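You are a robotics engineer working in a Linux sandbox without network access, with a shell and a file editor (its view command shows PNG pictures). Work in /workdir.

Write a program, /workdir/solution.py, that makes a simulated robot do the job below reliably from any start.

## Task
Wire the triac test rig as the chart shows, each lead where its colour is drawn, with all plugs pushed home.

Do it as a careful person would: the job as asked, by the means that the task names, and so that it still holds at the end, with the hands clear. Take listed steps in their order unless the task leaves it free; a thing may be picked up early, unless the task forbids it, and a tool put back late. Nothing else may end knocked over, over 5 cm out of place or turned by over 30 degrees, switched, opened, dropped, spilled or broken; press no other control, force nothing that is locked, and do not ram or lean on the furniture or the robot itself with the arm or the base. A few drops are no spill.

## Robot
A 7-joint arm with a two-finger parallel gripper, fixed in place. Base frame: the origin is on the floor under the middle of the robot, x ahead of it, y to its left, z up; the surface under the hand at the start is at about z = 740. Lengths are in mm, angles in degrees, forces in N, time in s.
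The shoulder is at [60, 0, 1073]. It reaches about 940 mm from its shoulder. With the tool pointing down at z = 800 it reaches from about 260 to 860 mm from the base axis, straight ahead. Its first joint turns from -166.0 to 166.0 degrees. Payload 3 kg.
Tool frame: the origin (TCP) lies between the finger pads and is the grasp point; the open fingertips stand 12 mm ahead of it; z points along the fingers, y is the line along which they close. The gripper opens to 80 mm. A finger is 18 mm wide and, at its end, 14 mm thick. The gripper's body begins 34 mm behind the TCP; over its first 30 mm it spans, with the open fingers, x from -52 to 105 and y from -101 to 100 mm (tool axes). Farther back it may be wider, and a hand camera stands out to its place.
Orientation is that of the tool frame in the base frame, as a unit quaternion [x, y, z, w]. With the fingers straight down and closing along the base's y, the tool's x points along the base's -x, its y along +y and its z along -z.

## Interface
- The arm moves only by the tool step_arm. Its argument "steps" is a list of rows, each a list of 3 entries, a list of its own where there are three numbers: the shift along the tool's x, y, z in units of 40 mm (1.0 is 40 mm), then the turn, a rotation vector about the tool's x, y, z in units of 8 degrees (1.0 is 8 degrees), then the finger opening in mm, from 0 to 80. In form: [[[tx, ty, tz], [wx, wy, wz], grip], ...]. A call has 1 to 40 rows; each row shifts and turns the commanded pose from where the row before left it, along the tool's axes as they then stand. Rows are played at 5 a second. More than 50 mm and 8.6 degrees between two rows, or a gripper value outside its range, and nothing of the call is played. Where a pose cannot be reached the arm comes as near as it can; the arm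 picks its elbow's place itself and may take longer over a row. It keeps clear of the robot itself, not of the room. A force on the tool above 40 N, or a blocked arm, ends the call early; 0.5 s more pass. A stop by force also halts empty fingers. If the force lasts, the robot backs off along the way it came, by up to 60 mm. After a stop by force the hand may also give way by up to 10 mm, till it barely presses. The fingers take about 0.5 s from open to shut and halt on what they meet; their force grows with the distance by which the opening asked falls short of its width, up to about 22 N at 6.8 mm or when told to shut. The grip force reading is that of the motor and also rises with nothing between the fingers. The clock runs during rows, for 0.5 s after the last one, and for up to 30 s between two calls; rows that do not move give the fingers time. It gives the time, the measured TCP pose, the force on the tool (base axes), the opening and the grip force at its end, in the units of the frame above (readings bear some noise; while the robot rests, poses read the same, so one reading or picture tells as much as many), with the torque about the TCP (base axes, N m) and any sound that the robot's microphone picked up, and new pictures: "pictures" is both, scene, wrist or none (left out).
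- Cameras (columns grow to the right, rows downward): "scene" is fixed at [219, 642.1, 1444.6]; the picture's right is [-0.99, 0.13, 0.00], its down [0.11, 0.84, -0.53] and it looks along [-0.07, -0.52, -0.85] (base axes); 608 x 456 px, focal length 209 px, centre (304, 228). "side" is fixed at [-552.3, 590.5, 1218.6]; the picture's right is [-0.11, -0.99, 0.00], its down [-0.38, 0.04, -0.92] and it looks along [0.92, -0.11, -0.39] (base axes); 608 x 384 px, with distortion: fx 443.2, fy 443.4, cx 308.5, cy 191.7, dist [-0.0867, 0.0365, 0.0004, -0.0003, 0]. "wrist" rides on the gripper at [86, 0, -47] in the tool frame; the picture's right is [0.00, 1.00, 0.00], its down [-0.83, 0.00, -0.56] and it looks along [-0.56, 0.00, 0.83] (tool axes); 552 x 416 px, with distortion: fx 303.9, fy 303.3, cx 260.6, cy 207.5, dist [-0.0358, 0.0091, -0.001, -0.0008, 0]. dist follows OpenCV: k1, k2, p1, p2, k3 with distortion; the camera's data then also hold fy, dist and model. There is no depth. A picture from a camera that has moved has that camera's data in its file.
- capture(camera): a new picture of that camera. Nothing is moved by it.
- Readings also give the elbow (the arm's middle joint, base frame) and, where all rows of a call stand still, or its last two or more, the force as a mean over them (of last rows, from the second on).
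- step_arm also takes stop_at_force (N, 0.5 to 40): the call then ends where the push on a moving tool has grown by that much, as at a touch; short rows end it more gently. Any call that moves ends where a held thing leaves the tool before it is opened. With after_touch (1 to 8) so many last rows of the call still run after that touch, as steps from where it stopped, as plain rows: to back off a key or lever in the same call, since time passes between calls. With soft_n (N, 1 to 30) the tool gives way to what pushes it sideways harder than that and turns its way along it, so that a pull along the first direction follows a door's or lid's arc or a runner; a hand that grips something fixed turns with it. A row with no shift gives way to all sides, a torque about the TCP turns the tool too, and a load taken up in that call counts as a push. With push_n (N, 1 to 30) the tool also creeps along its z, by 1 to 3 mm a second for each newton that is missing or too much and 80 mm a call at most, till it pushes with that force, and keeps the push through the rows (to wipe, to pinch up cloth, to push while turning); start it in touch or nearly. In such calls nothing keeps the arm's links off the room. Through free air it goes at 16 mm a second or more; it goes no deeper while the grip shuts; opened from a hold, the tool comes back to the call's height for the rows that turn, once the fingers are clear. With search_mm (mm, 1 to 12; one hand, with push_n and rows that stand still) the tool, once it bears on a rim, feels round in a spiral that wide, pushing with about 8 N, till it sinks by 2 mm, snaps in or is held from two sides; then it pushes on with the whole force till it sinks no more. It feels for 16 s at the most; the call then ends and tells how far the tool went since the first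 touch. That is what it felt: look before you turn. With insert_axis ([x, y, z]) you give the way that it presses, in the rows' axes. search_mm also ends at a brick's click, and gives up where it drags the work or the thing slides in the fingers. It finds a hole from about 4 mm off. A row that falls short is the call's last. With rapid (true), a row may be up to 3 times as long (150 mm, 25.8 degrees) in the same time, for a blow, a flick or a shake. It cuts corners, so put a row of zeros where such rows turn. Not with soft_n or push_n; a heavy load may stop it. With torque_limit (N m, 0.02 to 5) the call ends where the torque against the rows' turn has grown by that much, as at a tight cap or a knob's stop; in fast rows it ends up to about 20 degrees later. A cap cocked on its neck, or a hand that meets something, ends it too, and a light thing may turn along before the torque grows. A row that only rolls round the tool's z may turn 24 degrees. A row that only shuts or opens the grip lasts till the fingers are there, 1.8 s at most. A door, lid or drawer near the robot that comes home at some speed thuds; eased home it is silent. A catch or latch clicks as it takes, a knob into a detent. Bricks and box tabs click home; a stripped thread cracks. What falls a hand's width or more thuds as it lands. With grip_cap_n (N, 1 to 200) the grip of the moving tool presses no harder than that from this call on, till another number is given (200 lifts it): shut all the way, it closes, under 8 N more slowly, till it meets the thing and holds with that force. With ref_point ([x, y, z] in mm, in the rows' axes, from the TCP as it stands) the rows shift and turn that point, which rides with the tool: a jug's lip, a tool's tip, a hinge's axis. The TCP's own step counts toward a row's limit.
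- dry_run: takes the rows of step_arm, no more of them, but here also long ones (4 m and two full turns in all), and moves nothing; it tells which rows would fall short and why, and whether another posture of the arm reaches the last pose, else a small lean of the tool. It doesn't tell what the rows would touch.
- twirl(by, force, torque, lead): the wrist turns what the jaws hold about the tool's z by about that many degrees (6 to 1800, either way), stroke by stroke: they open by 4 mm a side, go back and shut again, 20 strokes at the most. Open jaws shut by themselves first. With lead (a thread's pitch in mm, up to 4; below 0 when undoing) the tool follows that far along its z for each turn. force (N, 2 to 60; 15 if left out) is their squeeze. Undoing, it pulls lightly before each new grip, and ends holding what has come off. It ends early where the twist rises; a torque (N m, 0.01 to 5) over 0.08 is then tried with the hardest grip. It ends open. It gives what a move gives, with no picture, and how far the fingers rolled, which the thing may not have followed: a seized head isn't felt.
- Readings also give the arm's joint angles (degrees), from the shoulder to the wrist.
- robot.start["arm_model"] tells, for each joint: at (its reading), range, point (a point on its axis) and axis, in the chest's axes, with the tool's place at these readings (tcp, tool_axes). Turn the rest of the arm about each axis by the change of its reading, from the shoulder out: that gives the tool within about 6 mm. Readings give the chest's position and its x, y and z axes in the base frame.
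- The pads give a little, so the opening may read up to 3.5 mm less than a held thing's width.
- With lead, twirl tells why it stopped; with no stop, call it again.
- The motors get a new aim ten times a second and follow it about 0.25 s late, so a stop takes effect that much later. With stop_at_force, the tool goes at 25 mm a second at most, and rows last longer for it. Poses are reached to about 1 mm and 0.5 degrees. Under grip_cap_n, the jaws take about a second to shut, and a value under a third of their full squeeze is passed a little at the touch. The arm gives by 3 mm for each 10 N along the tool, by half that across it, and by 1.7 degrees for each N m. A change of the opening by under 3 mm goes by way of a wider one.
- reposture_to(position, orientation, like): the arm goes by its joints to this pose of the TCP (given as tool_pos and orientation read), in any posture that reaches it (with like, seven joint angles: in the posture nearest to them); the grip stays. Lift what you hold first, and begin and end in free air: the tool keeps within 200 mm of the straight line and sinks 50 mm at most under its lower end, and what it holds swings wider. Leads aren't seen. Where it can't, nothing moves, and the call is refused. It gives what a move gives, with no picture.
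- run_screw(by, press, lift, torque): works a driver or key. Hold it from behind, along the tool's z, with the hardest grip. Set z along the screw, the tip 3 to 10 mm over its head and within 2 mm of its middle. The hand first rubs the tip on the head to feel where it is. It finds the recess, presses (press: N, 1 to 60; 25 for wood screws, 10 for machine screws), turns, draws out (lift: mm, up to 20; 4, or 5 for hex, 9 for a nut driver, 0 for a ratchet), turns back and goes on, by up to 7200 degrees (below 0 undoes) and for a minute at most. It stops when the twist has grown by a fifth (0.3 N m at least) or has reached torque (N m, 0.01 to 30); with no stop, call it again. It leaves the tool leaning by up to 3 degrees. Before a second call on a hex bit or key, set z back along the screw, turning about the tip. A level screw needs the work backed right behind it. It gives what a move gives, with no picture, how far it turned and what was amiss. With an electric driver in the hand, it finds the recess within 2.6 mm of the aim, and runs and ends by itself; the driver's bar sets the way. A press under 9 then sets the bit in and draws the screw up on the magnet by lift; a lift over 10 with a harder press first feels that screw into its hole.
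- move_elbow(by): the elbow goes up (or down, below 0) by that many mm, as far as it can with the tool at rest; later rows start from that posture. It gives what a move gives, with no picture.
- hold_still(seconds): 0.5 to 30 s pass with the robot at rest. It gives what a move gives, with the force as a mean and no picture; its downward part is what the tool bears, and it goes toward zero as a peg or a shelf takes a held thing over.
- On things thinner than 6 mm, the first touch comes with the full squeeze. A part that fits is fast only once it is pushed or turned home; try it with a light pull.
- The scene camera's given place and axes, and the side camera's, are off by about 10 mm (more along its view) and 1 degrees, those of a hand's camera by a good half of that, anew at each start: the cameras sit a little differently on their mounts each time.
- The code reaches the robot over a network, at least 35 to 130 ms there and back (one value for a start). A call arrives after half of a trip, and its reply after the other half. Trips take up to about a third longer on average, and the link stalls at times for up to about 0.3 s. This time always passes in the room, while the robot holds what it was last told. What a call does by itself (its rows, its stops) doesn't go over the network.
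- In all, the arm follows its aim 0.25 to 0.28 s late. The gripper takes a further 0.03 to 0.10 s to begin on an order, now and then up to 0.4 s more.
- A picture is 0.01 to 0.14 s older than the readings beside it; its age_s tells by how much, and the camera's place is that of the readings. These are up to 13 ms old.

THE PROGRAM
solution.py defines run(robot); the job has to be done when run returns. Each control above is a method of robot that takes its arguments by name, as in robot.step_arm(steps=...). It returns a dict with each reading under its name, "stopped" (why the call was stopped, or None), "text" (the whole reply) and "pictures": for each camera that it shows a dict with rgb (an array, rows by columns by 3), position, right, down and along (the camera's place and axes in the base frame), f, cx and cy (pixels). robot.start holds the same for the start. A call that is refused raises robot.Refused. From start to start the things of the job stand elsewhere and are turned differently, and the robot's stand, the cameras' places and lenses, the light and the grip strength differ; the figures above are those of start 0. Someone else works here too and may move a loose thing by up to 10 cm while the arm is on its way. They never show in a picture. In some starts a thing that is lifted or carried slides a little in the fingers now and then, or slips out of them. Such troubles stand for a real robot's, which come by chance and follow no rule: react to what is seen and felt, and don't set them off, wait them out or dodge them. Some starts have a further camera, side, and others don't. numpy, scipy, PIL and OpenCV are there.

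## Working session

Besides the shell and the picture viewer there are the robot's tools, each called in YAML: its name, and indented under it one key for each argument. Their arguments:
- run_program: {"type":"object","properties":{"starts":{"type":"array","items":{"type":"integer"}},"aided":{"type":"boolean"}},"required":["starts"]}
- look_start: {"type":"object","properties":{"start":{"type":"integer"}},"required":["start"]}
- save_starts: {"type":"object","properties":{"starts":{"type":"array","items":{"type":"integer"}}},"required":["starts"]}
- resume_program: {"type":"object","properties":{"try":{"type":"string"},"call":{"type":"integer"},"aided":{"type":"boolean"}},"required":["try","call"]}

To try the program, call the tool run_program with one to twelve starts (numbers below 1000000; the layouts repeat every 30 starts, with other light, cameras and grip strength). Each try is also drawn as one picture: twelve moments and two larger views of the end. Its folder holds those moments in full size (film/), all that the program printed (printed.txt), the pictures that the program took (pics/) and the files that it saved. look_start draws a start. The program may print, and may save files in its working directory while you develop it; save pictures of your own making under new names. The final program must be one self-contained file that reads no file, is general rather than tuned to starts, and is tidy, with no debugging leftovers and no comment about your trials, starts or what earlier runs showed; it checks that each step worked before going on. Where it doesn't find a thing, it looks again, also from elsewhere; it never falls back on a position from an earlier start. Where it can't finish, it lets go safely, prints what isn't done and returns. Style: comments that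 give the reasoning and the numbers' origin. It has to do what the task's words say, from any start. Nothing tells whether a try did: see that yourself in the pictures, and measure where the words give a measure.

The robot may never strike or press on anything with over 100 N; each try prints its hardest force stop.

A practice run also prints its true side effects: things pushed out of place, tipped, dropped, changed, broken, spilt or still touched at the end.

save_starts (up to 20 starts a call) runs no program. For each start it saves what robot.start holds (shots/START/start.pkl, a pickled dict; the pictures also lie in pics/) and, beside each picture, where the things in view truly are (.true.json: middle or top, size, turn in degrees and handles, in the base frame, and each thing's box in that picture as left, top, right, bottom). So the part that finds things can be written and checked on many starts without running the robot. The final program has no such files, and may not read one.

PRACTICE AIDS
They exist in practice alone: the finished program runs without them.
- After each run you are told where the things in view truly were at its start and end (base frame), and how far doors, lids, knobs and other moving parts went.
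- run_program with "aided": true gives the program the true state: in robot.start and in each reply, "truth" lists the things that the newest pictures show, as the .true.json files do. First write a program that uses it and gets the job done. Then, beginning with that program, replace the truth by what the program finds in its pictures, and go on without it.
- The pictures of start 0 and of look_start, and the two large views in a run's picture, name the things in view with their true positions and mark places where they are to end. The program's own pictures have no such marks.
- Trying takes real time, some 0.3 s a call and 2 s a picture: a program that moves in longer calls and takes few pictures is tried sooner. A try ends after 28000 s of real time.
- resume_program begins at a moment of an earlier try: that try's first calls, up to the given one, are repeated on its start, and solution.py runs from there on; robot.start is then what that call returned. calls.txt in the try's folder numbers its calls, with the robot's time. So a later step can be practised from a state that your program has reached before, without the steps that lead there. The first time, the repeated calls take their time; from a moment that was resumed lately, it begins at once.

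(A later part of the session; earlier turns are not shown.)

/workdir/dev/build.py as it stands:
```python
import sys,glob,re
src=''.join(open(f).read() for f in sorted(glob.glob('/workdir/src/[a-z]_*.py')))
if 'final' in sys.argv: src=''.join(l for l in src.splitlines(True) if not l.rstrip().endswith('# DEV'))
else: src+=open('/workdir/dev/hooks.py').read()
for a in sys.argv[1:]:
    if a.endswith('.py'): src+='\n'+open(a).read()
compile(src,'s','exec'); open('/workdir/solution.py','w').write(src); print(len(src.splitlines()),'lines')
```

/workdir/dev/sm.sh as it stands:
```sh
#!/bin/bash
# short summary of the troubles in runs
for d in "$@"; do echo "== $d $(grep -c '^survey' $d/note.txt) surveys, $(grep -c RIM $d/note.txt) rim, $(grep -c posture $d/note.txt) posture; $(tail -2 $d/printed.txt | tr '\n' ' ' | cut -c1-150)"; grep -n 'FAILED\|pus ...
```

run_program:
  starts: [35,36,38,41,42,43,44,45,46,47]

```text
start 35: the program crashed; ended at 52 s after 28 calls; force stops 0; side effects: none; picture: runs/014_start35/film.png
truly, at the start (base frame, mm): red lead middle [154.0, 549.0, 743.0]; red plug middle [214.0, 639.0, 746.0], turned -46.0 degrees; red plug middle [247.0, 605.0, 746.0], turned -46.0 degrees; yellow lead middle [322.0, 447.0, 744.0]; yellow plug middle [390.0, 528.0, 746.0], turned -51.0 degrees; yellow plug middle [423.0, 491.0, 746.0], turned -55.0 degrees; blue lead middle [117.0, 675.0, 743.0]; blue plug middle [191.0, 754.0, 746.0], turned -56.0 degrees; blue plug middle [217.0, 714.0, 746.0], turned -56.0 degrees; black lead middle [388.0, 392.0, 743.0]; black plug middle [460.0, 472.0, 746.0], turned -55.0 degrees; black plug middle [487.0, 433.0, 746.0], turned -55.0 degrees; white lead middle [258.0, 473.0, 744.0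]; white plug middle [300.0, 578.0, 746.0], turned -32.0 degrees; white plug middle [327.0, 545.0, 746.0], turned -27.0 degrees; orange lead middle [447.0, 325.0, 743.0]
truly, at the end (base frame, mm): red lead middle [154.0, 549.0, 743.0]; red plug middle [214.0, 639.0, 746.0], turned -46.0 degrees; red plug middle [247.0, 605.0, 746.0], turned -46.0 degrees; yellow lead middle [322.0, 447.0, 744.0]; yellow plug middle [390.0, 528.0, 746.0], turned -51.0 degrees; yellow plug middle [423.0, 491.0, 746.0], turned -55.0 degrees; blue lead middle [117.0, 675.0, 743.0]; blue plug middle [191.0, 754.0, 746.0], turned -56.0 degrees; blue plug middle [217.0, 714.0, 746.0], turned -56.0 degrees; black lead middle [388.0, 392.0, 743.0]; black plug middle [460.0, 472.0, 746.0], turned -55.0 degrees; black plug middle [487.0, 433.0, 746.0], turned -55.0 degrees; white lead middle [258.0, 473.0, 744.0]; white plug middle [300.0, 578.0, 746.0], turned -32.0 degrees; white plug middle [327.0, 545.0, 746.0], turned -27.0 degrees; orange lead middle [447.0, 325.0, 743.0]
Traceback (most recent call last):
  File "solution.py", line 1454, in run
    job.wire()
    ~~~~~~~~^^
  File "solution.py", line 1422, in wire
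    if not self.wire_lead(colour, plugs[colour]):
           ~~~~~~~~~~~~~~^^^^^^^^^^^^^^^^^^^^^^^
  File "solution.py", line 1392, in wire_lead
    done = self.fit_loose(plug)
  File "solution.py", line 1343, in fit_loose
    note_grasp(clutter, plug, grasp, 'socket', socket, 'place', place)  # DEV
    ~~~~~~~~~~^^^^^^^^^^^^^^^^^^^^^^^^^^^^^^^^^^^^^^^^^^^^^^^^^^^^^^^^
  File "solution.py", line 1501, in note_grasp
    for s, f in zip(clutter.sights, clutter.on_bench):
                                    ^^^^^^^^^^^^^^^^
AttributeError: 'Clutter' object has no attribute 'on_bench'

start 36: the program crashed; ended at 52 s after 30 calls; force stops 0; side effects: none; picture: runs/014_start36/film.png
truly, at the start (base frame, mm): red lead middle [305.0, 201.0, 741.0]; red plug middle [409.0, 232.0, 746.0], turned -86.0 degrees; red plug middle [412.0, 184.0, 746.0], turned -86.0 degrees; yellow lead middle [404.0, 131.0, 743.0]; yellow plug middle [522.0, 146.0, 746.0], turned -87.0 degrees; yellow plug middle [493.0, 91.0, 746.0], turned -94.0 degrees; blue lead middle [400.0, 382.0, 743.0]; blue plug middle [488.0, 445.0, 746.0], turned -67.0 degrees; blue plug middle [506.0, 401.0, 746.0], turned -67.0 degrees; black lead middle [428.0, 51.0, 743.0]; black plug middle [534.0, 55.0, 746.0], turned -97.0 degrees; black plug middle [528.0, 7.0, 746.0], turned -103.0 degrees; white lead middle [446.0, 227.0, 743.0]; white plug middle [539.0, 273.0, 746.0], turned -68.0 degrees; white plug middle [556.0, 228.0, 746.0], turned -68.0 degrees; orange lead middle [419.0, -137.0, 743.0]
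truly, at the end (base frame, mm): red lead middle [305.0, 201.0, 741.0]; red plug middle [409.0, 232.0, 746.0], turned -86.0 degrees; red plug middle [412.0, 184.0, 746.0], turned -86.0 degrees; yellow lead middle [404.0, 131.0, 743.0]; yellow plug middle [522.0, 146.0, 746.0], turned -87.0 degrees; yellow plug middle [493.0, 91.0, 746.0], turned -94.0 degrees; blue lead middle [400.0, 382.0, 743.0]; blue plug middle [488.0, 445.0, 746.0], turned -67.0 degrees; blue plug middle [506.0, 401.0, 746.0], turned -67.0 degrees; black lead middle [428.0, 51.0, 743.0]; black plug middle [534.0, 55.0, 746.0], turned -97.0 degrees; black plug middle [528.0, 7.0, 746.0], turned -103.0 degrees; white lead middle [446.0, 227.0, 743.0]; white plug middle [539.0, 273.0, 746.0], turned -68.0 degrees; white plug middle [556.0, 228.0, 746.0], turned -68.0 degrees; orange lead middle [419.0, -137.0, 743.0]
Traceback (most recent call last):
  File "solution.py", line 1454, in run
    job.wire()
    ~~~~~~~~^^
  File "solution.py", line 1422, in wire
    if not self.wire_lead(colour, plugs[colour]):
           ~~~~~~~~~~~~~~^^^^^^^^^^^^^^^^^^^^^^^
  File "solution.py", line 1392, in wire_lead
    done = self.fit_loose(plug)
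  File "solution.py", line 1343, in fit_loose
    note_grasp(clutter, plug, grasp, 'socket', socket, 'place', place)  # DEV
    ~~~~~~~~~~^^^^^^^^^^^^^^^^^^^^^^^^^^^^^^^^^^^^^^^^^^^^^^^^^^^^^^^^
  File "solution.py", line 1501, in note_grasp
    for s, f in zip(clutter.sights, clutter.on_bench):
                                    ^^^^^^^^^^^^^^^^
AttributeError: 'Clutter' object has no attribute 'on_bench'

start 38: the program crashed; ended at 54 s after 28 calls; force stops 0; side effects: none; picture: runs/014_start38/film.png
truly, at the start (base frame, mm): red lead middle [39.0, 551.0, 743.0]; red plug middle [89.0, 646.0, 746.0], turned -41.0 degrees; red plug middle [126.0, 615.0, 746.0], turned -41.0 degrees; yellow lead middle [183.0, 451.0, 743.0]; yellow plug middle [228.0, 549.0, 746.0], turned -37.0 degrees; yellow plug middle [266.0, 520.0, 746.0], turned -37.0 degrees; blue lead middle [-75.0, 629.0, 743.0]; blue plug middle [3.0, 704.0, 746.0], turned -59.0 degrees; blue plug middle [28.0, 663.0, 746.0], turned -59.0 degrees; black lead middle [250.0, 396.0, 743.0]; black plug middle [318.0, 480.0, 746.0], turned -52.0 degrees; black plug middle [347.0, 442.0, 746.0], turned -52.0 degrees; white lead middle [98.0, 485.0, 743.0]; white plug middle [144.0, 582.0, 746.0], turned -38.0 degrees; white plug middle [182.0, 553.0, 746.0], turned -38.0 degrees; orange lead middle [323.0, 293.0, 743.0]
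truly, at the end (base frame, mm): red lead middle [39.0, 551.0, 743.0]; red plug middle [89.0, 646.0, 746.0], turned -41.0 degrees; red plug middle [126.0, 615.0, 746.0], turned -41.0 degrees; yellow lead middle [183.0, 451.0, 743.0]; yellow plug middle [228.0, 549.0, 746.0], turned -37.0 degrees; yellow plug middle [266.0, 520.0, 746.0], turned -37.0 degrees; blue lead middle [-75.0, 629.0, 743.0]; blue plug middle [3.0, 704.0, 746.0], turned -59.0 degrees; blue plug middle [28.0, 663.0, 746.0], turned -59.0 degrees; black lead middle [250.0, 396.0, 743.0]; black plug middle [318.0, 480.0, 746.0], turned -52.0 degrees; black plug middle [347.0, 442.0, 746.0], turned -52.0 degrees; white lead middle [98.0, 485.0, 743.0]; white plug middle [144.0, 582.0, 746.0], turned -38.0 degrees; white plug middle [182.0, 553.0, 746.0], turned -38.0 degrees; orange lead middle [323.0, 293.0, 743.0]
Traceback (most recent call last):
  File "solution.py", line 1454, in run
    job.wire()
    ~~~~~~~~^^
  File "solution.py", line 1422, in wire
    if not self.wire_lead(colour, plugs[colour]):
           ~~~~~~~~~~~~~~^^^^^^^^^^^^^^^^^^^^^^^
  File "solution.py", line 1392, in wire_lead
    done = self.fit_loose(plug)
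  File "solution.py", line 1343, in fit_loose
    note_grasp(clutter, plug, grasp, 'socket', socket, 'place', place)  # DEV
    ~~~~~~~~~~^^^^^^^^^^^^^^^^^^^^^^^^^^^^^^^^^^^^^^^^^^^^^^^^^^^^^^^^
  File "solution.py", line 1501, in note_grasp
    for s, f in zip(clutter.sights, clutter.on_bench):
                                    ^^^^^^^^^^^^^^^^
AttributeError: 'Clutter' object has no attribute 'on_bench'

start 41: the program crashed; ended at 50 s after 28 calls; force stops 0; side effects: none; picture: runs/014_start41/film.png
truly, at the start (base frame, mm): red lead middle [13.0, 494.0, 743.0]; red plug middle [109.0, 543.0, 746.0], turned -76.0 degrees; red plug middle [121.0, 497.0, 746.0], turned -75.0 degrees; yellow lead middle [242.0, 373.0, 743.0]; yellow plug middle [311.0, 456.0, 746.0], turned -53.0 degrees; yellow plug middle [341.0, 418.0, 746.0], turned -53.0 degrees; blue lead middle [-15.0, 499.0, 745.0]; blue plug middle [22.0, 604.0, 746.0], turned -28.0 degrees; blue plug middle [59.0, 572.0, 746.0], turned -27.0 degrees; black lead middle [282.0, 284.0, 743.0]; black plug middle [346.0, 372.0, 746.0], turned -49.0 degrees; black plug middle [377.0, 335.0, 746.0], turned -49.0 degrees; white lead middle [139.0, 392.0, 743.0]; white plug middle [183.0, 490.0, 746.0], turned -37.0 degrees; white plug middle [222.0, 461.0, 746.0], turned -37.0 degrees; orange lead middle [346.0, 206.0, 743.0]
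truly, at the end (base frame, mm): red lead middle [13.0, 494.0, 743.0]; red plug middle [109.0, 543.0, 746.0], turned -76.0 degrees; red plug middle [121.0, 497.0, 746.0], turned -75.0 degrees; yellow lead middle [242.0, 373.0, 743.0]; yellow plug middle [311.0, 456.0, 746.0], turned -53.0 degrees; yellow plug middle [341.0, 418.0, 746.0], turned -53.0 degrees; blue lead middle [-15.0, 499.0, 745.0]; blue plug middle [22.0, 604.0, 746.0], turned -28.0 degrees; blue plug middle [59.0, 572.0, 746.0], turned -27.0 degrees; black lead middle [282.0, 284.0, 743.0]; black plug middle [346.0, 372.0, 746.0], turned -49.0 degrees; black plug middle [377.0, 335.0, 746.0], turned -49.0 degrees; white lead middle [139.0, 392.0, 743.0]; white plug middle [183.0, 490.0, 746.0], turned -37.0 degrees; white plug middle [222.0, 461.0, 746.0], turned -37.0 degrees; orange lead middle [346.0, 206.0, 743.0]
Traceback (most recent call last):
  File "solution.py", line 1454, in run
    job.wire()
    ~~~~~~~~^^
  File "solution.py", line 1422, in wire
    if not self.wire_lead(colour, plugs[colour]):
           ~~~~~~~~~~~~~~^^^^^^^^^^^^^^^^^^^^^^^
  File "solution.py", line 1392, in wire_lead
    done = self.fit_loose(plug)
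  File "solution.py", line 1343, in fit_loose
    note_grasp(clutter, plug, grasp, 'socket', socket, 'place', place)  # DEV
    ~~~~~~~~~~^^^^^^^^^^^^^^^^^^^^^^^^^^^^^^^^^^^^^^^^^^^^^^^^^^^^^^^^
  File "solution.py", line 1501, in note_grasp
    for s, f in zip(clutter.sights, clutter.on_bench):
                                    ^^^^^^^^^^^^^^^^
AttributeError: 'Clutter' object has no attribute 'on_bench'

start 42: the program crashed; ended at 53 s after 28 calls; force stops 0; side effects: none; picture: runs/014_start42/film.png
truly, at the start (base frame, mm): red lead middle [182.0, 397.0, 743.0]; red plug middle [207.0, 502.0, 746.0], turned -27.0 degrees; red plug middle [250.0, 480.0, 746.0], turned -27.0 degrees; yellow lead middle [336.0, 278.0, 743.0]; yellow plug middle [386.0, 374.0, 746.0], turned -40.0 degrees; yellow plug middle [423.0, 343.0, 746.0], turned -40.0 degrees; blue lead middle [68.0, 539.0, 743.0]; blue plug middle [159.0, 598.0, 746.0], turned -70.0 degrees; blue plug middle [175.0, 553.0, 746.0], turned -70.0 degrees; black lead middle [417.0, 215.0, 743.0]; black plug middle [464.0, 313.0, 746.0], turned -39.0 degrees; black plug middle [502.0, 283.0, 746.0], turned -39.0 degrees; white lead middle [298.0, 409.0, 743.0]; white plug middle [317.0, 516.0, 746.0], turned -23.0 degrees; white plug middle [361.0, 497.0, 746.0], turned -23.0 degrees; orange lead middle [513.0, 189.0, 743.0]
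truly, at the end (base frame, mm): red lead middle [182.0, 397.0, 743.0]; red plug middle [207.0, 502.0, 746.0], turned -27.0 degrees; red plug middle [250.0, 480.0, 746.0], turned -27.0 degrees; yellow lead middle [336.0, 278.0, 743.0]; yellow plug middle [386.0, 374.0, 746.0], turned -40.0 degrees; yellow plug middle [423.0, 343.0, 746.0], turned -40.0 degrees; blue lead middle [68.0, 539.0, 743.0]; blue plug middle [159.0, 598.0, 746.0], turned -70.0 degrees; blue plug middle [175.0, 553.0, 746.0], turned -70.0 degrees; black lead middle [417.0, 215.0, 743.0]; black plug middle [464.0, 313.0, 746.0], turned -39.0 degrees; black plug middle [502.0, 283.0, 746.0], turned -39.0 degrees; white lead middle [298.0, 409.0, 743.0]; white plug middle [317.0, 516.0, 746.0], turned -23.0 degrees; white plug middle [361.0, 497.0, 746.0], turned -23.0 degrees; orange lead middle [513.0, 189.0, 743.0]
Traceback (most recent call last):
  File "solution.py", line 1454, in run
    job.wire()
    ~~~~~~~~^^
  File "solution.py", line 1422, in wire
    if not self.wire_lead(colour, plugs[colour]):
           ~~~~~~~~~~~~~~^^^^^^^^^^^^^^^^^^^^^^^
  File "solution.py", line 1392, in wire_lead
    done = self.fit_loose(plug)
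  File "solution.py", line 1343, in fit_loose
    note_grasp(clutter, plug, grasp, 'socket', socket, 'place', place)  # DEV
    ~~~~~~~~~~^^^^^^^^^^^^^^^^^^^^^^^^^^^^^^^^^^^^^^^^^^^^^^^^^^^^^^^^
  File "solution.py", line 1501, in note_grasp
    for s, f in zip(clutter.sights, clutter.on_bench):
                                    ^^^^^^^^^^^^^^^^
AttributeError: 'Clutter' object has no attribute 'on_bench'

start 43: the program crashed; ended at 50 s after 28 calls; force stops 0; side effects: none; picture: runs/014_start43/film.png
truly, at the start (base frame, mm): red lead middle [53.0, 610.0, 743.0]; red plug middle [121.0, 694.0, 746.0], turned -52.0 degrees; red plug middle [151.0, 656.0, 746.0], turned -52.0 degrees; yellow lead middle [179.0, 451.0, 743.0]; yellow plug middle [249.0, 533.0, 746.0], turned -53.0 degrees; yellow plug middle [278.0, 495.0, 746.0], turned -53.0 degrees; blue lead middle [-82.0, 679.0, 743.0]; blue plug middle [10.0, 735.0, 746.0], turned -72.0 degrees; blue plug middle [25.0, 690.0, 746.0], turned -72.0 degrees; black lead middle [310.0, 409.0, 743.0]; black plug middle [370.0, 499.0, 746.0], turned -46.0 degrees; black plug middle [403.0, 465.0, 746.0], turned -46.0 degrees; white lead middle [168.0, 551.0, 743.0]; white plug middle [219.0, 646.0, 746.0], turned -41.0 degrees; white plug middle [255.0, 615.0, 746.0], turned -41.0 degrees; orange lead middle [347.0, 294.0, 743.0]
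truly, at the end (base frame, mm): red lead middle [53.0, 610.0, 743.0]; red plug middle [121.0, 694.0, 746.0], turned -52.0 degrees; red plug middle [151.0, 656.0, 746.0], turned -52.0 degrees; yellow lead middle [179.0, 451.0, 743.0]; yellow plug middle [249.0, 533.0, 746.0], turned -53.0 degrees; yellow plug middle [278.0, 495.0, 746.0], turned -53.0 degrees; blue lead middle [-82.0, 679.0, 743.0]; blue plug middle [10.0, 735.0, 746.0], turned -72.0 degrees; blue plug middle [25.0, 690.0, 746.0], turned -72.0 degrees; black lead middle [310.0, 409.0, 743.0]; black plug middle [370.0, 499.0, 746.0], turned -46.0 degrees; black plug middle [403.0, 465.0, 746.0], turned -46.0 degrees; white lead middle [168.0, 551.0, 743.0]; white plug middle [219.0, 646.0, 746.0], turned -41.0 degrees; white plug middle [255.0, 615.0, 746.0], turned -41.0 degrees; orange lead middle [347.0, 294.0, 743.0]
Traceback (most recent call last):
  File "solution.py", line 1454, in run
    job.wire()
    ~~~~~~~~^^
  File "solution.py", line 1422, in wire
    if not self.wire_lead(colour, plugs[colour]):
           ~~~~~~~~~~~~~~^^^^^^^^^^^^^^^^^^^^^^^
  File "solution.py", line 1392, in wire_lead
    done = self.fit_loose(plug)
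  File "solution.py", line 1343, in fit_loose
    note_grasp(clutter, plug, grasp, 'socket', socket, 'place', place)  # DEV
    ~~~~~~~~~~^^^^^^^^^^^^^^^^^^^^^^^^^^^^^^^^^^^^^^^^^^^^^^^^^^^^^^^^
  File "solution.py", line 1501, in note_grasp
    for s, f in zip(clutter.sights, clutter.on_bench):
                                    ^^^^^^^^^^^^^^^^
AttributeError: 'Clutter' object has no attribute 'on_bench'

start 44: the program crashed; ended at 50 s after 28 calls; force stops 0; side effects: none; picture: runs/014_start44/film.png
truly, at the start (base frame, mm): red lead middle [89.0, 550.0, 743.0]; red plug middle [131.0, 647.0, 746.0], turned -33.0 degrees; red plug middle [169.0, 625.0, 746.0], turned -36.0 degrees; yellow lead middle [269.0, 440.0, 743.0]; yellow plug middle [319.0, 537.0, 746.0], turned -39.0 degrees; yellow plug middle [355.0, 505.0, 746.0], turned -44.0 degrees; blue lead middle [55.0, 569.0, 745.0]; blue plug middle [32.0, 678.0, 746.0], turned -3.0 degrees; blue plug middle [81.0, 671.0, 746.0], turned 2.0 degrees; black lead middle [292.0, 364.0, 743.0]; black plug middle [356.0, 444.0, 746.0], turned -50.0 degrees; black plug middle [392.0, 414.0, 746.0], turned -57.0 degrees; white lead middle [138.0, 432.0, 743.0]; white plug middle [179.0, 532.0, 746.0], turned -36.0 degrees; white plug middle [218.0, 504.0, 746.0], turned -36.0 degrees; orange lead middle [354.0, 277.0, 743.0]
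truly, at the end (base frame, mm): red lead middle [89.0, 550.0, 743.0]; red plug middle [131.0, 647.0, 746.0], turned -33.0 degrees; red plug middle [169.0, 625.0, 746.0], turned -36.0 degrees; yellow lead middle [269.0, 440.0, 743.0]; yellow plug middle [319.0, 537.0, 746.0], turned -39.0 degrees; yellow plug middle [355.0, 505.0, 746.0], turned -44.0 degrees; blue lead middle [55.0, 569.0, 745.0]; blue plug middle [32.0, 678.0, 746.0], turned -3.0 degrees; blue plug middle [81.0, 671.0, 746.0], turned 2.0 degrees; black lead middle [292.0, 364.0, 743.0]; black plug middle [356.0, 444.0, 746.0], turned -50.0 degrees; black plug middle [392.0, 414.0, 746.0], turned -57.0 degrees; white lead middle [138.0, 432.0, 743.0]; white plug middle [179.0, 532.0, 746.0], turned -36.0 degrees; white plug middle [218.0, 504.0, 746.0], turned -36.0 degrees; orange lead middle [354.0, 277.0, 743.0]
Traceback (most recent call last):
  File "solution.py", line 1454, in run
    job.wire()
    ~~~~~~~~^^
  File "solution.py", line 1422, in wire
    if not self.wire_lead(colour, plugs[colour]):
           ~~~~~~~~~~~~~~^^^^^^^^^^^^^^^^^^^^^^^
  File "solution.py", line 1392, in wire_lead
    done = self.fit_loose(plug)
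  File "solution.py", line 1343, in fit_loose
    note_grasp(clutter, plug, grasp, 'socket', socket, 'place', place)  # DEV
    ~~~~~~~~~~^^^^^^^^^^^^^^^^^^^^^^^^^^^^^^^^^^^^^^^^^^^^^^^^^^^^^^^^
  File "solution.py", line 1501, in note_grasp
    for s, f in zip(clutter.sights, clutter.on_bench):
                                    ^^^^^^^^^^^^^^^^
AttributeError: 'Clutter' object has no attribute 'on_bench'

start 45: the program crashed; ended at 50 s after 28 calls; force stops 0; side effects: none; picture: runs/014_start45/film.png
truly, at the start (base frame, mm): red lead middle [447.0, 439.0, 744.0]; red plug middle [549.0, 409.0, 746.0], turned -116.0 degrees; red plug middle [530.0, 367.0, 746.0], turned -121.0 degrees; yellow lead middle [461.0, 203.0, 743.0]; yellow plug middle [589.0, 194.0, 746.0], turned -101.0 degrees; yellow plug middle [527.0, 149.0, 746.0], turned -95.0 degrees; blue lead middle [487.0, 496.0, 744.0]; blue plug middle [595.0, 515.0, 746.0], turned -93.0 degrees; blue plug middle [590.0, 468.0, 746.0], turned -95.0 degrees; black lead middle [500.0, 52.0, 743.0]; black plug middle [591.0, 109.0, 746.0], turned -71.0 degrees; black plug middle [607.0, 64.0, 746.0], turned -71.0 degrees; white lead middle [461.0, 241.0, 745.0]; white plug middle [546.0, 302.0, 746.0], turned -64.0 degrees; white plug middle [568.0, 265.0, 746.0], turned -71.0 degrees; orange lead middle [499.0, -120.0, 743.0]
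truly, at the end (base frame, mm): red lead middle [447.0, 439.0, 744.0]; red plug middle [549.0, 409.0, 746.0], turned -116.0 degrees; red plug middle [530.0, 367.0, 746.0], turned -121.0 degrees; yellow lead middle [461.0, 203.0, 743.0]; yellow plug middle [589.0, 194.0, 746.0], turned -101.0 degrees; yellow plug middle [527.0, 149.0, 746.0], turned -95.0 degrees; blue lead middle [487.0, 496.0, 744.0]; blue plug middle [595.0, 515.0, 746.0], turned -93.0 degrees; blue plug middle [590.0, 468.0, 746.0], turned -95.0 degrees; black lead middle [500.0, 52.0, 743.0]; black plug middle [591.0, 109.0, 746.0], turned -71.0 degrees; black plug middle [607.0, 64.0, 746.0], turned -71.0 degrees; white lead middle [461.0, 241.0, 745.0]; white plug middle [546.0, 302.0, 746.0], turned -64.0 degrees; white plug middle [568.0, 265.0, 746.0], turned -71.0 degrees; orange lead middle [499.0, -120.0, 743.0]
Traceback (most recent call last):
  File "solution.py", line 1454, in run
    job.wire()
    ~~~~~~~~^^
  File "solution.py", line 1422, in wire
    if not self.wire_lead(colour, plugs[colour]):
           ~~~~~~~~~~~~~~^^^^^^^^^^^^^^^^^^^^^^^
  File "solution.py", line 1392, in wire_lead
    done = self.fit_loose(plug)
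  File "solution.py", line 1343, in fit_loose
    note_grasp(clutter, plug, grasp, 'socket', socket, 'place', place)  # DEV
    ~~~~~~~~~~^^^^^^^^^^^^^^^^^^^^^^^^^^^^^^^^^^^^^^^^^^^^^^^^^^^^^^^^
  File "solution.py", line 1501, in note_grasp
    for s, f in zip(clutter.sights, clutter.on_bench):
                                    ^^^^^^^^^^^^^^^^
AttributeError: 'Clutter' object has no attribute 'on_bench'

start 46: the program crashed; ended at 51 s after 28 calls; force stops 0; side effects: none; picture: runs/014_start46/film.png
truly, at the start (base frame, mm): red lead middle [153.0, 592.0, 744.0]; red plug middle [227.0, 676.0, 746.0], turned -52.0 degrees; red plug middle [254.0, 627.0, 749.0], turned -56.0 degrees; yellow lead middle [349.0, 462.0, 743.0]; yellow plug middle [415.0, 547.0, 746.0], turned -51.0 degrees; yellow plug middle [445.0, 510.0, 746.0], turned -51.0 degrees; blue lead middle [82.0, 621.0, 743.0]; blue plug middle [132.0, 721.0, 746.0], turned -34.0 degrees; blue plug middle [158.0, 687.0, 746.0], turned -39.0 degrees; black lead middle [449.0, 377.0, 743.0]; black plug middle [483.0, 480.0, 746.0], turned -31.0 degrees; black plug middle [524.0, 455.0, 746.0], turned -31.0 degrees; white lead middle [230.0, 583.0, 743.0]; white plug middle [313.0, 637.0, 746.0], turned -75.0 degrees; white plug middle [346.0, 596.0, 746.0], turned -73.0 degrees; orange lead middle [493.0, 277.0, 743.0]
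truly, at the end (base frame, mm): red lead middle [153.0, 592.0, 744.0]; red plug middle [227.0, 676.0, 746.0], turned -52.0 degrees; red plug middle [254.0, 627.0, 749.0], turned -56.0 degrees; yellow lead middle [349.0, 462.0, 743.0]; yellow plug middle [415.0, 547.0, 746.0], turned -51.0 degrees; yellow plug middle [445.0, 510.0, 746.0], turned -51.0 degrees; blue lead middle [82.0, 621.0, 743.0]; blue plug middle [132.0, 721.0, 746.0], turned -34.0 degrees; blue plug middle [158.0, 687.0, 746.0], turned -39.0 degrees; black lead middle [449.0, 377.0, 743.0]; black plug middle [483.0, 480.0, 746.0], turned -31.0 degrees; black plug middle [524.0, 455.0, 746.0], turned -31.0 degrees; white lead middle [230.0, 583.0, 743.0]; white plug middle [313.0, 637.0, 746.0], turned -75.0 degrees; white plug middle [346.0, 596.0, 746.0], turned -73.0 degrees; orange lead middle [493.0, 277.0, 743.0]
Traceback (most recent call last):
  File "solution.py", line 1454, in run
    job.wire()
    ~~~~~~~~^^
  File "solution.py", line 1422, in wire
    if not self.wire_lead(colour, plugs[colour]):
           ~~~~~~~~~~~~~~^^^^^^^^^^^^^^^^^^^^^^^
  File "solution.py", line 1392, in wire_lead
    done = self.fit_loose(plug)
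  File "solution.py", line 1343, in fit_loose
    note_grasp(clutter, plug, grasp, 'socket', socket, 'place', place)  # DEV
    ~~~~~~~~~~^^^^^^^^^^^^^^^^^^^^^^^^^^^^^^^^^^^^^^^^^^^^^^^^^^^^^^^^
  File "solution.py", line 1501, in note_grasp
    for s, f in zip(clutter.sights, clutter.on_bench):
                                    ^^^^^^^^^^^^^^^^
AttributeError: 'Clutter' object has no attribute 'on_bench'

start 47: the program crashed; ended at 49 s after 28 calls; force stops 0; side effects: none; picture: runs/014_start47/film.png
truly, at the start (base frame, mm): red lead middle [192.0, 626.0, 743.0]; red plug middle [273.0, 699.0, 746.0], turned -59.0 degrees; red plug middle [294.0, 656.0, 746.0], turned -61.0 degrees; yellow lead middle [366.0, 467.0, 743.0]; yellow plug middle [427.0, 555.0, 746.0], turned -41.0 degrees; yellow plug middle [461.0, 521.0, 746.0], turned -50.0 degrees; blue lead middle [155.0, 649.0, 744.0]; blue plug middle [180.0, 752.0, 746.0], turned -24.0 degrees; blue plug middle [223.0, 735.0, 746.0], turned -31.0 degrees; black lead middle [452.0, 387.0, 743.0]; black plug middle [488.0, 489.0, 746.0], turned -33.0 degrees; black plug middle [528.0, 463.0, 746.0], turned -33.0 degrees; white lead middle [305.0, 501.0, 744.0]; white plug middle [350.0, 604.0, 746.0], turned -36.0 degrees; white plug middle [384.0, 566.0, 746.0], turned -34.0 degrees; orange lead middle [540.0, 260.0, 743.0]
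truly, at the end (base frame, mm): red lead middle [192.0, 626.0, 743.0]; red plug middle [273.0, 699.0, 746.0], turned -59.0 degrees; red plug middle [294.0, 656.0, 746.0], turned -61.0 degrees; yellow lead middle [366.0, 467.0, 743.0]; yellow plug middle [427.0, 555.0, 746.0], turned -41.0 degrees; yellow plug middle [461.0, 521.0, 746.0], turned -50.0 degrees; blue lead middle [155.0, 649.0, 744.0]; blue plug middle [180.0, 752.0, 746.0], turned -24.0 degrees; blue plug middle [223.0, 735.0, 746.0], turned -31.0 degrees; black lead middle [452.0, 387.0, 743.0]; black plug middle [488.0, 489.0, 746.0], turned -33.0 degrees; black plug middle [528.0, 463.0, 746.0], turned -33.0 degrees; white lead middle [305.0, 501.0, 744.0]; white plug middle [350.0, 604.0, 746.0], turned -36.0 degrees; white plug middle [384.0, 566.0, 746.0], turned -34.0 degrees; orange lead middle [540.0, 260.0, 743.0]
Traceback (most recent call last):
  File "solution.py", line 1454, in run
    job.wire()
    ~~~~~~~~^^
  File "solution.py", line 1422, in wire
    if not self.wire_lead(colour, plugs[colour]):
           ~~~~~~~~~~~~~~^^^^^^^^^^^^^^^^^^^^^^^
  File "solution.py", line 1392, in wire_lead
    done = self.fit_loose(plug)
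  File "solution.py", line 1343, in fit_loose
    note_grasp(clutter, plug, grasp, 'socket', socket, 'place', place)  # DEV
    ~~~~~~~~~~^^^^^^^^^^^^^^^^^^^^^^^^^^^^^^^^^^^^^^^^^^^^^^^^^^^^^^^^
  File "solution.py", line 1501, in note_grasp
    for s, f in zip(clutter.sights, clutter.on_bench):
                                    ^^^^^^^^^^^^^^^^
AttributeError: 'Clutter' object has no attribute 'on_bench'
```

```bash
cd /workdir && sed -i 's/clutter.on_bench/clutter.shown/' dev/hooks.py && rm -rf runs/014_* && python dev/build.py
```

```text
1518 lines
```

run_program:
  starts: [37]

```text
start 37: the program ran to its end; ended at 757 s after 368 calls; force stops 0; side effects: none; picture: runs/015_start37/film.png
truly, at the start (base frame, mm): red lead middle [274.0, 466.0, 744.0]; red plug middle [294.0, 573.0, 746.0], turned -24.0 degrees; red plug middle [338.0, 552.0, 746.0], turned -23.0 degrees; yellow lead middle [377.0, 395.0, 743.0]; yellow plug middle [443.0, 482.0, 746.0], turned -52.0 degrees; yellow plug middle [473.0, 445.0, 746.0], turned -52.0 degrees; blue lead middle [104.0, 518.0, 743.0]; blue plug middle [172.0, 602.0, 746.0], turned -52.0 degrees; blue plug middle [201.0, 565.0, 746.0], turned -52.0 degrees; black lead middle [424.0, 307.0, 743.0]; black plug middle [511.0, 372.0, 746.0], turned -66.0 degrees; black plug middle [530.0, 328.0, 746.0], turned -66.0 degrees; white lead middle [257.0, 410.0, 743.0]; white plug middle [342.0, 475.0, 746.0], turned -64.0 degrees; white plug middle [363.0, 431.0, 746.0], turned -64.0 degrees; orange lead middle [480.0, 174.0, 743.0]
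truly, at the end (base frame, mm): red lead middle [267.0, 581.0, 755.0]; red plug middle [306.0, 684.0, 774.0], turned -45.0 degrees; red plug middle [353.0, 637.0, 774.0], turned -45.0 degrees; yellow lead middle [289.0, 575.0, 759.0]; yellow plug middle [278.0, 712.0, 774.0], turned -45.0 degrees; yellow plug middle [428.0, 562.0, 774.0], turned -45.0 degrees; blue lead middle [400.0, 446.0, 757.0]; blue plug middle [456.0, 534.0, 774.0], turned -45.0 degrees; blue plug middle [503.0, 487.0, 774.0], turned -45.0 degrees; black lead middle [395.0, 477.0, 762.0]; black plug middle [531.0, 459.0, 774.0], turned -45.0 degrees; black plug middle [381.0, 609.0, 774.0], turned 134.0 degrees; white lead middle [544.0, 307.0, 756.0]; white plug middle [559.0, 431.0, 774.0], turned -45.0 degrees; white plug middle [663.0, 327.0, 774.0], turned -45.0 degrees; orange lead middle [552.0, 308.0, 755.0]
Done: all twelve plugs were seen home in their sockets.
t 757.2
```

```bash
cd /workdir; d=$(ls -d runs/* | tail -1); bash dev/sm.sh $d; grep 'posture\|  ->\|pushed\|^check' $d/note.txt | cut -c1-150
```

```text
== runs/015_start37 7 surveys, 1 rim, 1 posture; Done: all twelve plugs were seen home in their sockets. t 757.2 
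36: SECOND PUSH [ 0. -7.5 -0.1]
72: t=446.9 [-56.2 -25.8 50.5] F[ 0.1 -6.3 0.9] op 0.0 ['push_n', 'search_mm', 'insert_axis'] stopped in row 2
73: pushed [ 2.4 12.4 5. ] False [ 0.4 -5.6 4.3] [ 0.5 0. -0.4]
75: put down False [ -76. -155. 6.] 0.0
76: push home yellow [-60. -17.6 34. ]
105: t=630.1 [-19.2 -67.7 40.9] F[-1.1 0.2 -0.2] op 11.5 ['stop_at_force'] None ['out of reach, approached as 
106: t=630.9 [-19.3 -67.6 40.9] F[ 0.1 -0.3 -0.4] op 11.5 [] None ['out of reach, approached as far as the arm
107: t=631.7 [-19.3 -67.6 40.9] F[ 0.8 -0.6 -0.4] op 11.5 [] None ['out of reach, approached as far as the arm
108: t=632.5 [-19.3 -67.6 40.9] F[0.1 0.6 0.4] op 11.5 [] None ['out of reach, approached as far as the arm ca
109: CARRY FAILED
110: put down False [ -19. -169. 6.] 11.5
  pushed [ 0.3 -0.1 -0.6] True [ 0.4 -0.1 -2. ] [0. 0. 0.]
  pushed [ 0.4 -1.2  0.2] True [0.7 3.7 0.8] [ 0.2  0.  -0.3]
  pushed [ 0.1  0.  -0.5] True [ 0.5 -2.6 -1. ] [ 0.3  0.  -0.1]
  pushed [-0.2  5.8 -2.9] True [  3.7 -23.8  -0.7] [ 0.4  0.  -0.3]
  pushed [ 0.2 -0.6 -0.2] True [-0.6 -1.8  0.1] [ 0.3  0.  -0.6]
  pushed [ 0.4 -0.4  0.6] True [ 0.6 -0.6  0.3] [ 0.4  0.  -0.6]
  pushed [-0.  -0.9  0.3] True [ 0.8 -1.2  0.5] [ 0.5  0.  -0.6]
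  pushed [ 2.4 12.4  5. ] False [ 0.4 -5.6  4.3] [ 0.5  0.  -0.4]
check empty [5, 6, 8, 11] 0:-15.3/-14.2 1:-13.9/-13.9 2:-14.3/-14.6/-14.0 3:-13.1/-14.4/-13.2 4:-16.8/-17.6/-17.6 5: 6: 7:-12.2/-14.3/-12.4 8: 9:-14.0
  pushed [ 0.3 -0.7 -0.2] True [-1.   2.3  0.6] [ 0.5  0.  -0.4]
  pushed [-0.  -5.8 -0.6] True [-0.6 -0.8  0.7] [ 0.5  0.  -0.6]
  posture [150.2 -81.8 -96.1 137.9 -97.8  75.2  64.5] 56.36
       -> [ 53.  -13.5   1.7 141.2  -2.   42.5  11.1] 54.3 [  -0.1 -191.1  299.3]
check empty [5, 6] 0:-15.8/-14.1 1:-14.4/-13.8 2:-14.6/-14.5/-13.4 3:-13.2/-14.2/-12.5 4:-14.4/-14.9/-14.5 5: 6: 7:-13.2/-13.7/-12.5 8:-13.8/-14.8/-15
  pushed [ 0.2  0.2 -0.1] True [ 0.4 -0.2 -1.3] [ 0.5  0.  -0.6]
  pushed [-0.  -1.1  0.3] True [-0.1  0.1 -0.4] [ 0.5  0.  -0.6]
check empty [] 0:-14.1/-15.9 1:-13.6/-14.5 2:-13.8/-14.4/-14.8 3:-12.9/-14.2/-13.3 4:-14.8/-15.2/-15.2 5:-14.2/-14.2/-13.5/-13.7 6:-13.9/-15.0/-13.9 7
```

```bash
cd /workdir && d=runs/015_start37; awk -F'[= ]+' '{ if (($3>196 && $3<222) || ($3>430 && $3<452)) print }' $d/moves.txt | sed 's/ q\[[^]]*\]//; s/  */ /g' | cut -c1-330; echo; awk -F'[= ]+' '{ if ($3>480 && $3<632) print }' $d/moves.txt | sed 's/F\[[^]]*\]//; s/  */ /g' | cut -c1-75 | awk 'NR%3==0'; sed -n 28,37p $d/note.txt | cut -c1-150; sed -n 64,74p $d/note.txt | cut -c1-150
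```

```text
 t=197.0 [ 86.5 -31. 41. ] F[ 1.8 -3.7 -1.6] op 11.6 ['stop_at_force'] None []
 t=199.6 [ 86.5 -19.5 40.7] F[ 0.5 -2.6 -1. ] op 11.6 ['stop_at_force'] stopped in row 10: the force on the tool changed by as much as was asked; the commanded pose now lies on the row's line, as far along as the tool got ['heard: snap']
 t=200.8 [ 86. -18.6 41.8] F[-0.2 -0.1 -0.4] op 22.4 [] None []
 t=201.9 [ 85.6 -30.4 105.3] F[-0.4 -0.1 1. ] op 22.4 [] None []
 t=203.5 [ -70.1 -126.9 103.9] F[0.7 0.6 0.8] op 0.1 [] None []
 t=205.9 [ -83.9 -240.9 102.9] F[-1. -0.6 0.4] op 0.1 [] None []
 t=207.7 [ 30.6 -177.2 100.3] F[-0.7 -0.6 0.2] op 0.1 [] None []
 t=211.3 [ -24. -175.8 102.8] F[-0.1 -0.5 -0.6] op 24.3 [] None []
 t=212.3 [ -29.8 -177.9 62.8] F[ 0.4 -0.4 0.5] op 24.3 [] None []
 t=213.3 [ -34.4 -177.3 39.1] F[-0.5 -0.4 -0.3] op 24.3 [] None []
 t=215.8 [ -39. -178. 17.7] F[-0.3 0.4 0.2] op 24.3 ['stop_at_force'] None []
 t=216.9 [ -39. -178.1 17.8] F[ 0. -0.1 0.1] op 11.1 [] None []
 t=430.3 [-60.1 -64.2 45.5] F[ 0.4 -0.1 -0.2] op 11.1 ['stop_at_force'] None []
 t=432.4 [-60. -56.2 46.3] F[ 0.1 -0.4 0. ] op 11.1 ['stop_at_force'] None []
 t=433.6 [-59.2 -49.2 44.7] F[-0.6 -0.6 0.4] op 11.1 ['stop_at_force'] None []
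 t=435.1 [-59.2 -44.6 44.4] F[-0.8 -0.1 0.2] op 11.1 ['stop_at_force'] stopped in row 5: the force on the tool changed by as much as was asked; the commanded pose now lies on the row's line, as far along as the tool got []
 t=446.9 [-56.2 -25.8 50.5] F[ 0.1 -6.3 0.9] op 0.0 ['push_n', 'search_mm', 'insert_axis'] stopped in row 2: it sank and bears again, or is held from two sides; the commanded pose is now the measured one ['the tool went since the first touch: [7.8, 3.0, 5.4]']
 t=448.9 [-57.2 -14.6 50.6] F[ 0.4 -5.6 4.3] op 0.0 ['stop_at_force'] None []

 t=487.2 [ -87.9 -159.4 100.4] op 0.0 q[92, 21, -26, 134, 10, 21, 37] [] No
 t=492.0 [ -21.6 -169.4 59.3] op 24.1 q[82, 24, -21, 140, 15, 10, 26] [] No
 t=496.2 [ -18.5 -161.9 14.6] op 24.1 q[77, 32, -16, 136, 17, 6, 25] ['stop
 t=518.7 [154.1 -69.2 459.7] op 10.9 q[80, -9, -41, 115, -4, 46, -4] [] Non
 t=532.3 [272.3 -62.3 43.4] op 10.9 q[55, 42, -27, 110, 46, 27, -50] ['stop
 t=537.1 [272.6 -35. 42.3] op 10.9 q[54, 46, -27, 104, 44, 30, -47] ['stop_
 t=541.6 [272.8 -37.4 105. ] op 22.0 q[57, 38, -31, 108, 38, 34, -43] [] No
 t=547.3 [ 256. -139.3 101.8] op 0.2 q[56, 25, -29, 127, 37, 30, -77] [] No
 t=552.4 [ 186.9 -143.9 35. ] op 40.1 q[49, 31, -14, 127, 40, 28, -117] [] 
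 t=564.5 [125.7 -53.2 41.6] op 11.3 q[70, 41, -28, 115, 46, 24, -36] ['stop
 t=569.9 [126.4 -27.5 40.8] op 11.4 q[70, 44, -29, 109, 46, 27, -35] ['stop
 t=574.0 [125.8 -32.7 105. ] op 22.3 q[75, 36, -34, 114, 39, 30, -30] [] No
 t=582.0 [-268.3 -145.6 104.2] op 0.1 q[103, 42, -32, 97, 34, 64, 18] [] No
 t=588.0 [-272.4 -187.3 103.5] op 24.0 q[123, 34, -40, 122, 28, 28, 28] [] 
 t=592.4 [-271.3 -172.5 13.9] op 24.0 q[114, 45, -29, 115, 36, 21, 22] ['st
 t=616.8 [ 89.4 -69.1 459.5] op 11.5 q[122, -25, -69, 115, -32, 52, 20] [] 
 t=630.1 [-19.2 -67.7 40.9] op 11.5 q[164, -99, -98, 114, -109, 81, 54] ['s
    [pic 08 ready]
  pushed [ 0.1  0.  -0.5] True [ 0.5 -2.6 -1. ] [ 0.3  0.  -0.1]
try black [ -72. -150.    6.] -0.0
  seen Plug black [ -43.9 -178.9    6.6] 97.0 -6.05 0.88 3
  grasp ('along -4 skew 0 tilt 10 open 24 w 12 lift 4.5 cost 3.0', [110, 0]) socket 3 place None
    [pic 09 grasp]
  picked [-1.1  0.1 -0.1] 11.1 [ 0.  -0.1  0.1]
    [pic 10 ready]
  SECOND PUSH [ 0.  -7.5 -0.1]
  pushed [-0.2  5.8 -2.9] True [  3.7 -23.8  -0.7] [ 0.4  0.  -0.3]
  pushed [-0.  -0.9  0.3] True [ 0.8 -1.2  0.5] [ 0.5  0.  -0.6]
try yellow [ -85. -151.    6.] -0.0
  seen Plug yellow [-117.9 -153.6    4.8] -18.96 0.0 0.9 3
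  grasp ('along -10 skew 0 tilt 10 open 18 w 12 lift 4.5 cost 5.5', [94, 2]) socket 4 place None
    [pic 19 grasp]
  picked [ 0.4 -1.   0.1] 11.1 [-0.1  0.   0.2]
    [pic 20 ready]
  RIM [ 0.3  0.3 -1.2]
      t=446.9 [-56.2 -25.8  50.5] F[ 0.1 -6.3  0.9] op 0.0 q[73, 41, -16, 108, 15, 24, 3] ['push_n', 'search_mm', 'insert_axis'] stopped in row 2: it 
  pushed [ 2.4 12.4  5. ] False [ 0.4 -5.6  4.3] [ 0.5  0.  -0.4]
    [pic 21 nosnap]
```

```bash
cd /workdir && python -c "
import cv2,numpy as np
a=[cv2.imread('runs/015_start37/%s.jpg'%f) for f in ('d09_grasp','d19_grasp')]
b=[cv2.resize(cv2.imread('runs/015_start37/%s.jpg'%f)[0:260,130:410],(280,260)) for f in ('d10_ready','d20_ready','d21_nosnap')]
cv2.imwrite('v/n.png',np.vstack([x[20:280] for x in a]+[np.hstack(b)]))"; for d in runs/011_*; do grep -A7 'lift [4-9]\.\|lift 10' $d/note.txt | grep 'grasp (\|pushed\|RIM' | cut -c1-90; done
```

```text
  grasp ('along -4 skew 24 tilt 10 open 33 w 12 lift 4.5 cost 6.0', [110, 0]) socket 4 pla
  RIM [-0.  -6.3 -0.7]
  pushed [ -0.  -24.3  -0.7] False [ 0.4 -1.4  0.6]
  grasp ('along -13 skew 24 tilt 10 open 33 w 12 lift 4.5 cost 8.2', [103, 0]) socket 7 pl
  pushed [ 0.5 -1.8 -0.7] True [-0.5 -0.4 -1.6]
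  grasp ('along -4 skew 0 tilt 10 open 24 w 12 lift 4.5 cost 3.0', [67, 0]) socket 11 plac
  pushed [ 0.6 -0.9 -0.7] True [ 1.1 -1.9 -0.9]
  grasp ('along -4 skew 0 tilt 10 open 24 w 12 lift 10.7 cost 3.0', [38, 0]) socket 2 plac
  pushed [-0.5 -2.9 -0.7] False [2.3 2.7 0.9]
  grasp ('along -4 skew 0 tilt 10 open 24 w 12 lift 4.5 cost 3.0', [103, 0]) socket 2 plac
  pushed [ 0.4  1.3 -1. ] True [0.3 1.7 1.4]
  grasp ('along -4 skew 0 tilt 10 open 24 w 12 lift 4.5 cost 3.0', [42, 0]) socket 3 place
  pushed [-1.3 -1.1 -1.2] True [ 1.4 -0.4 -0.3]
```

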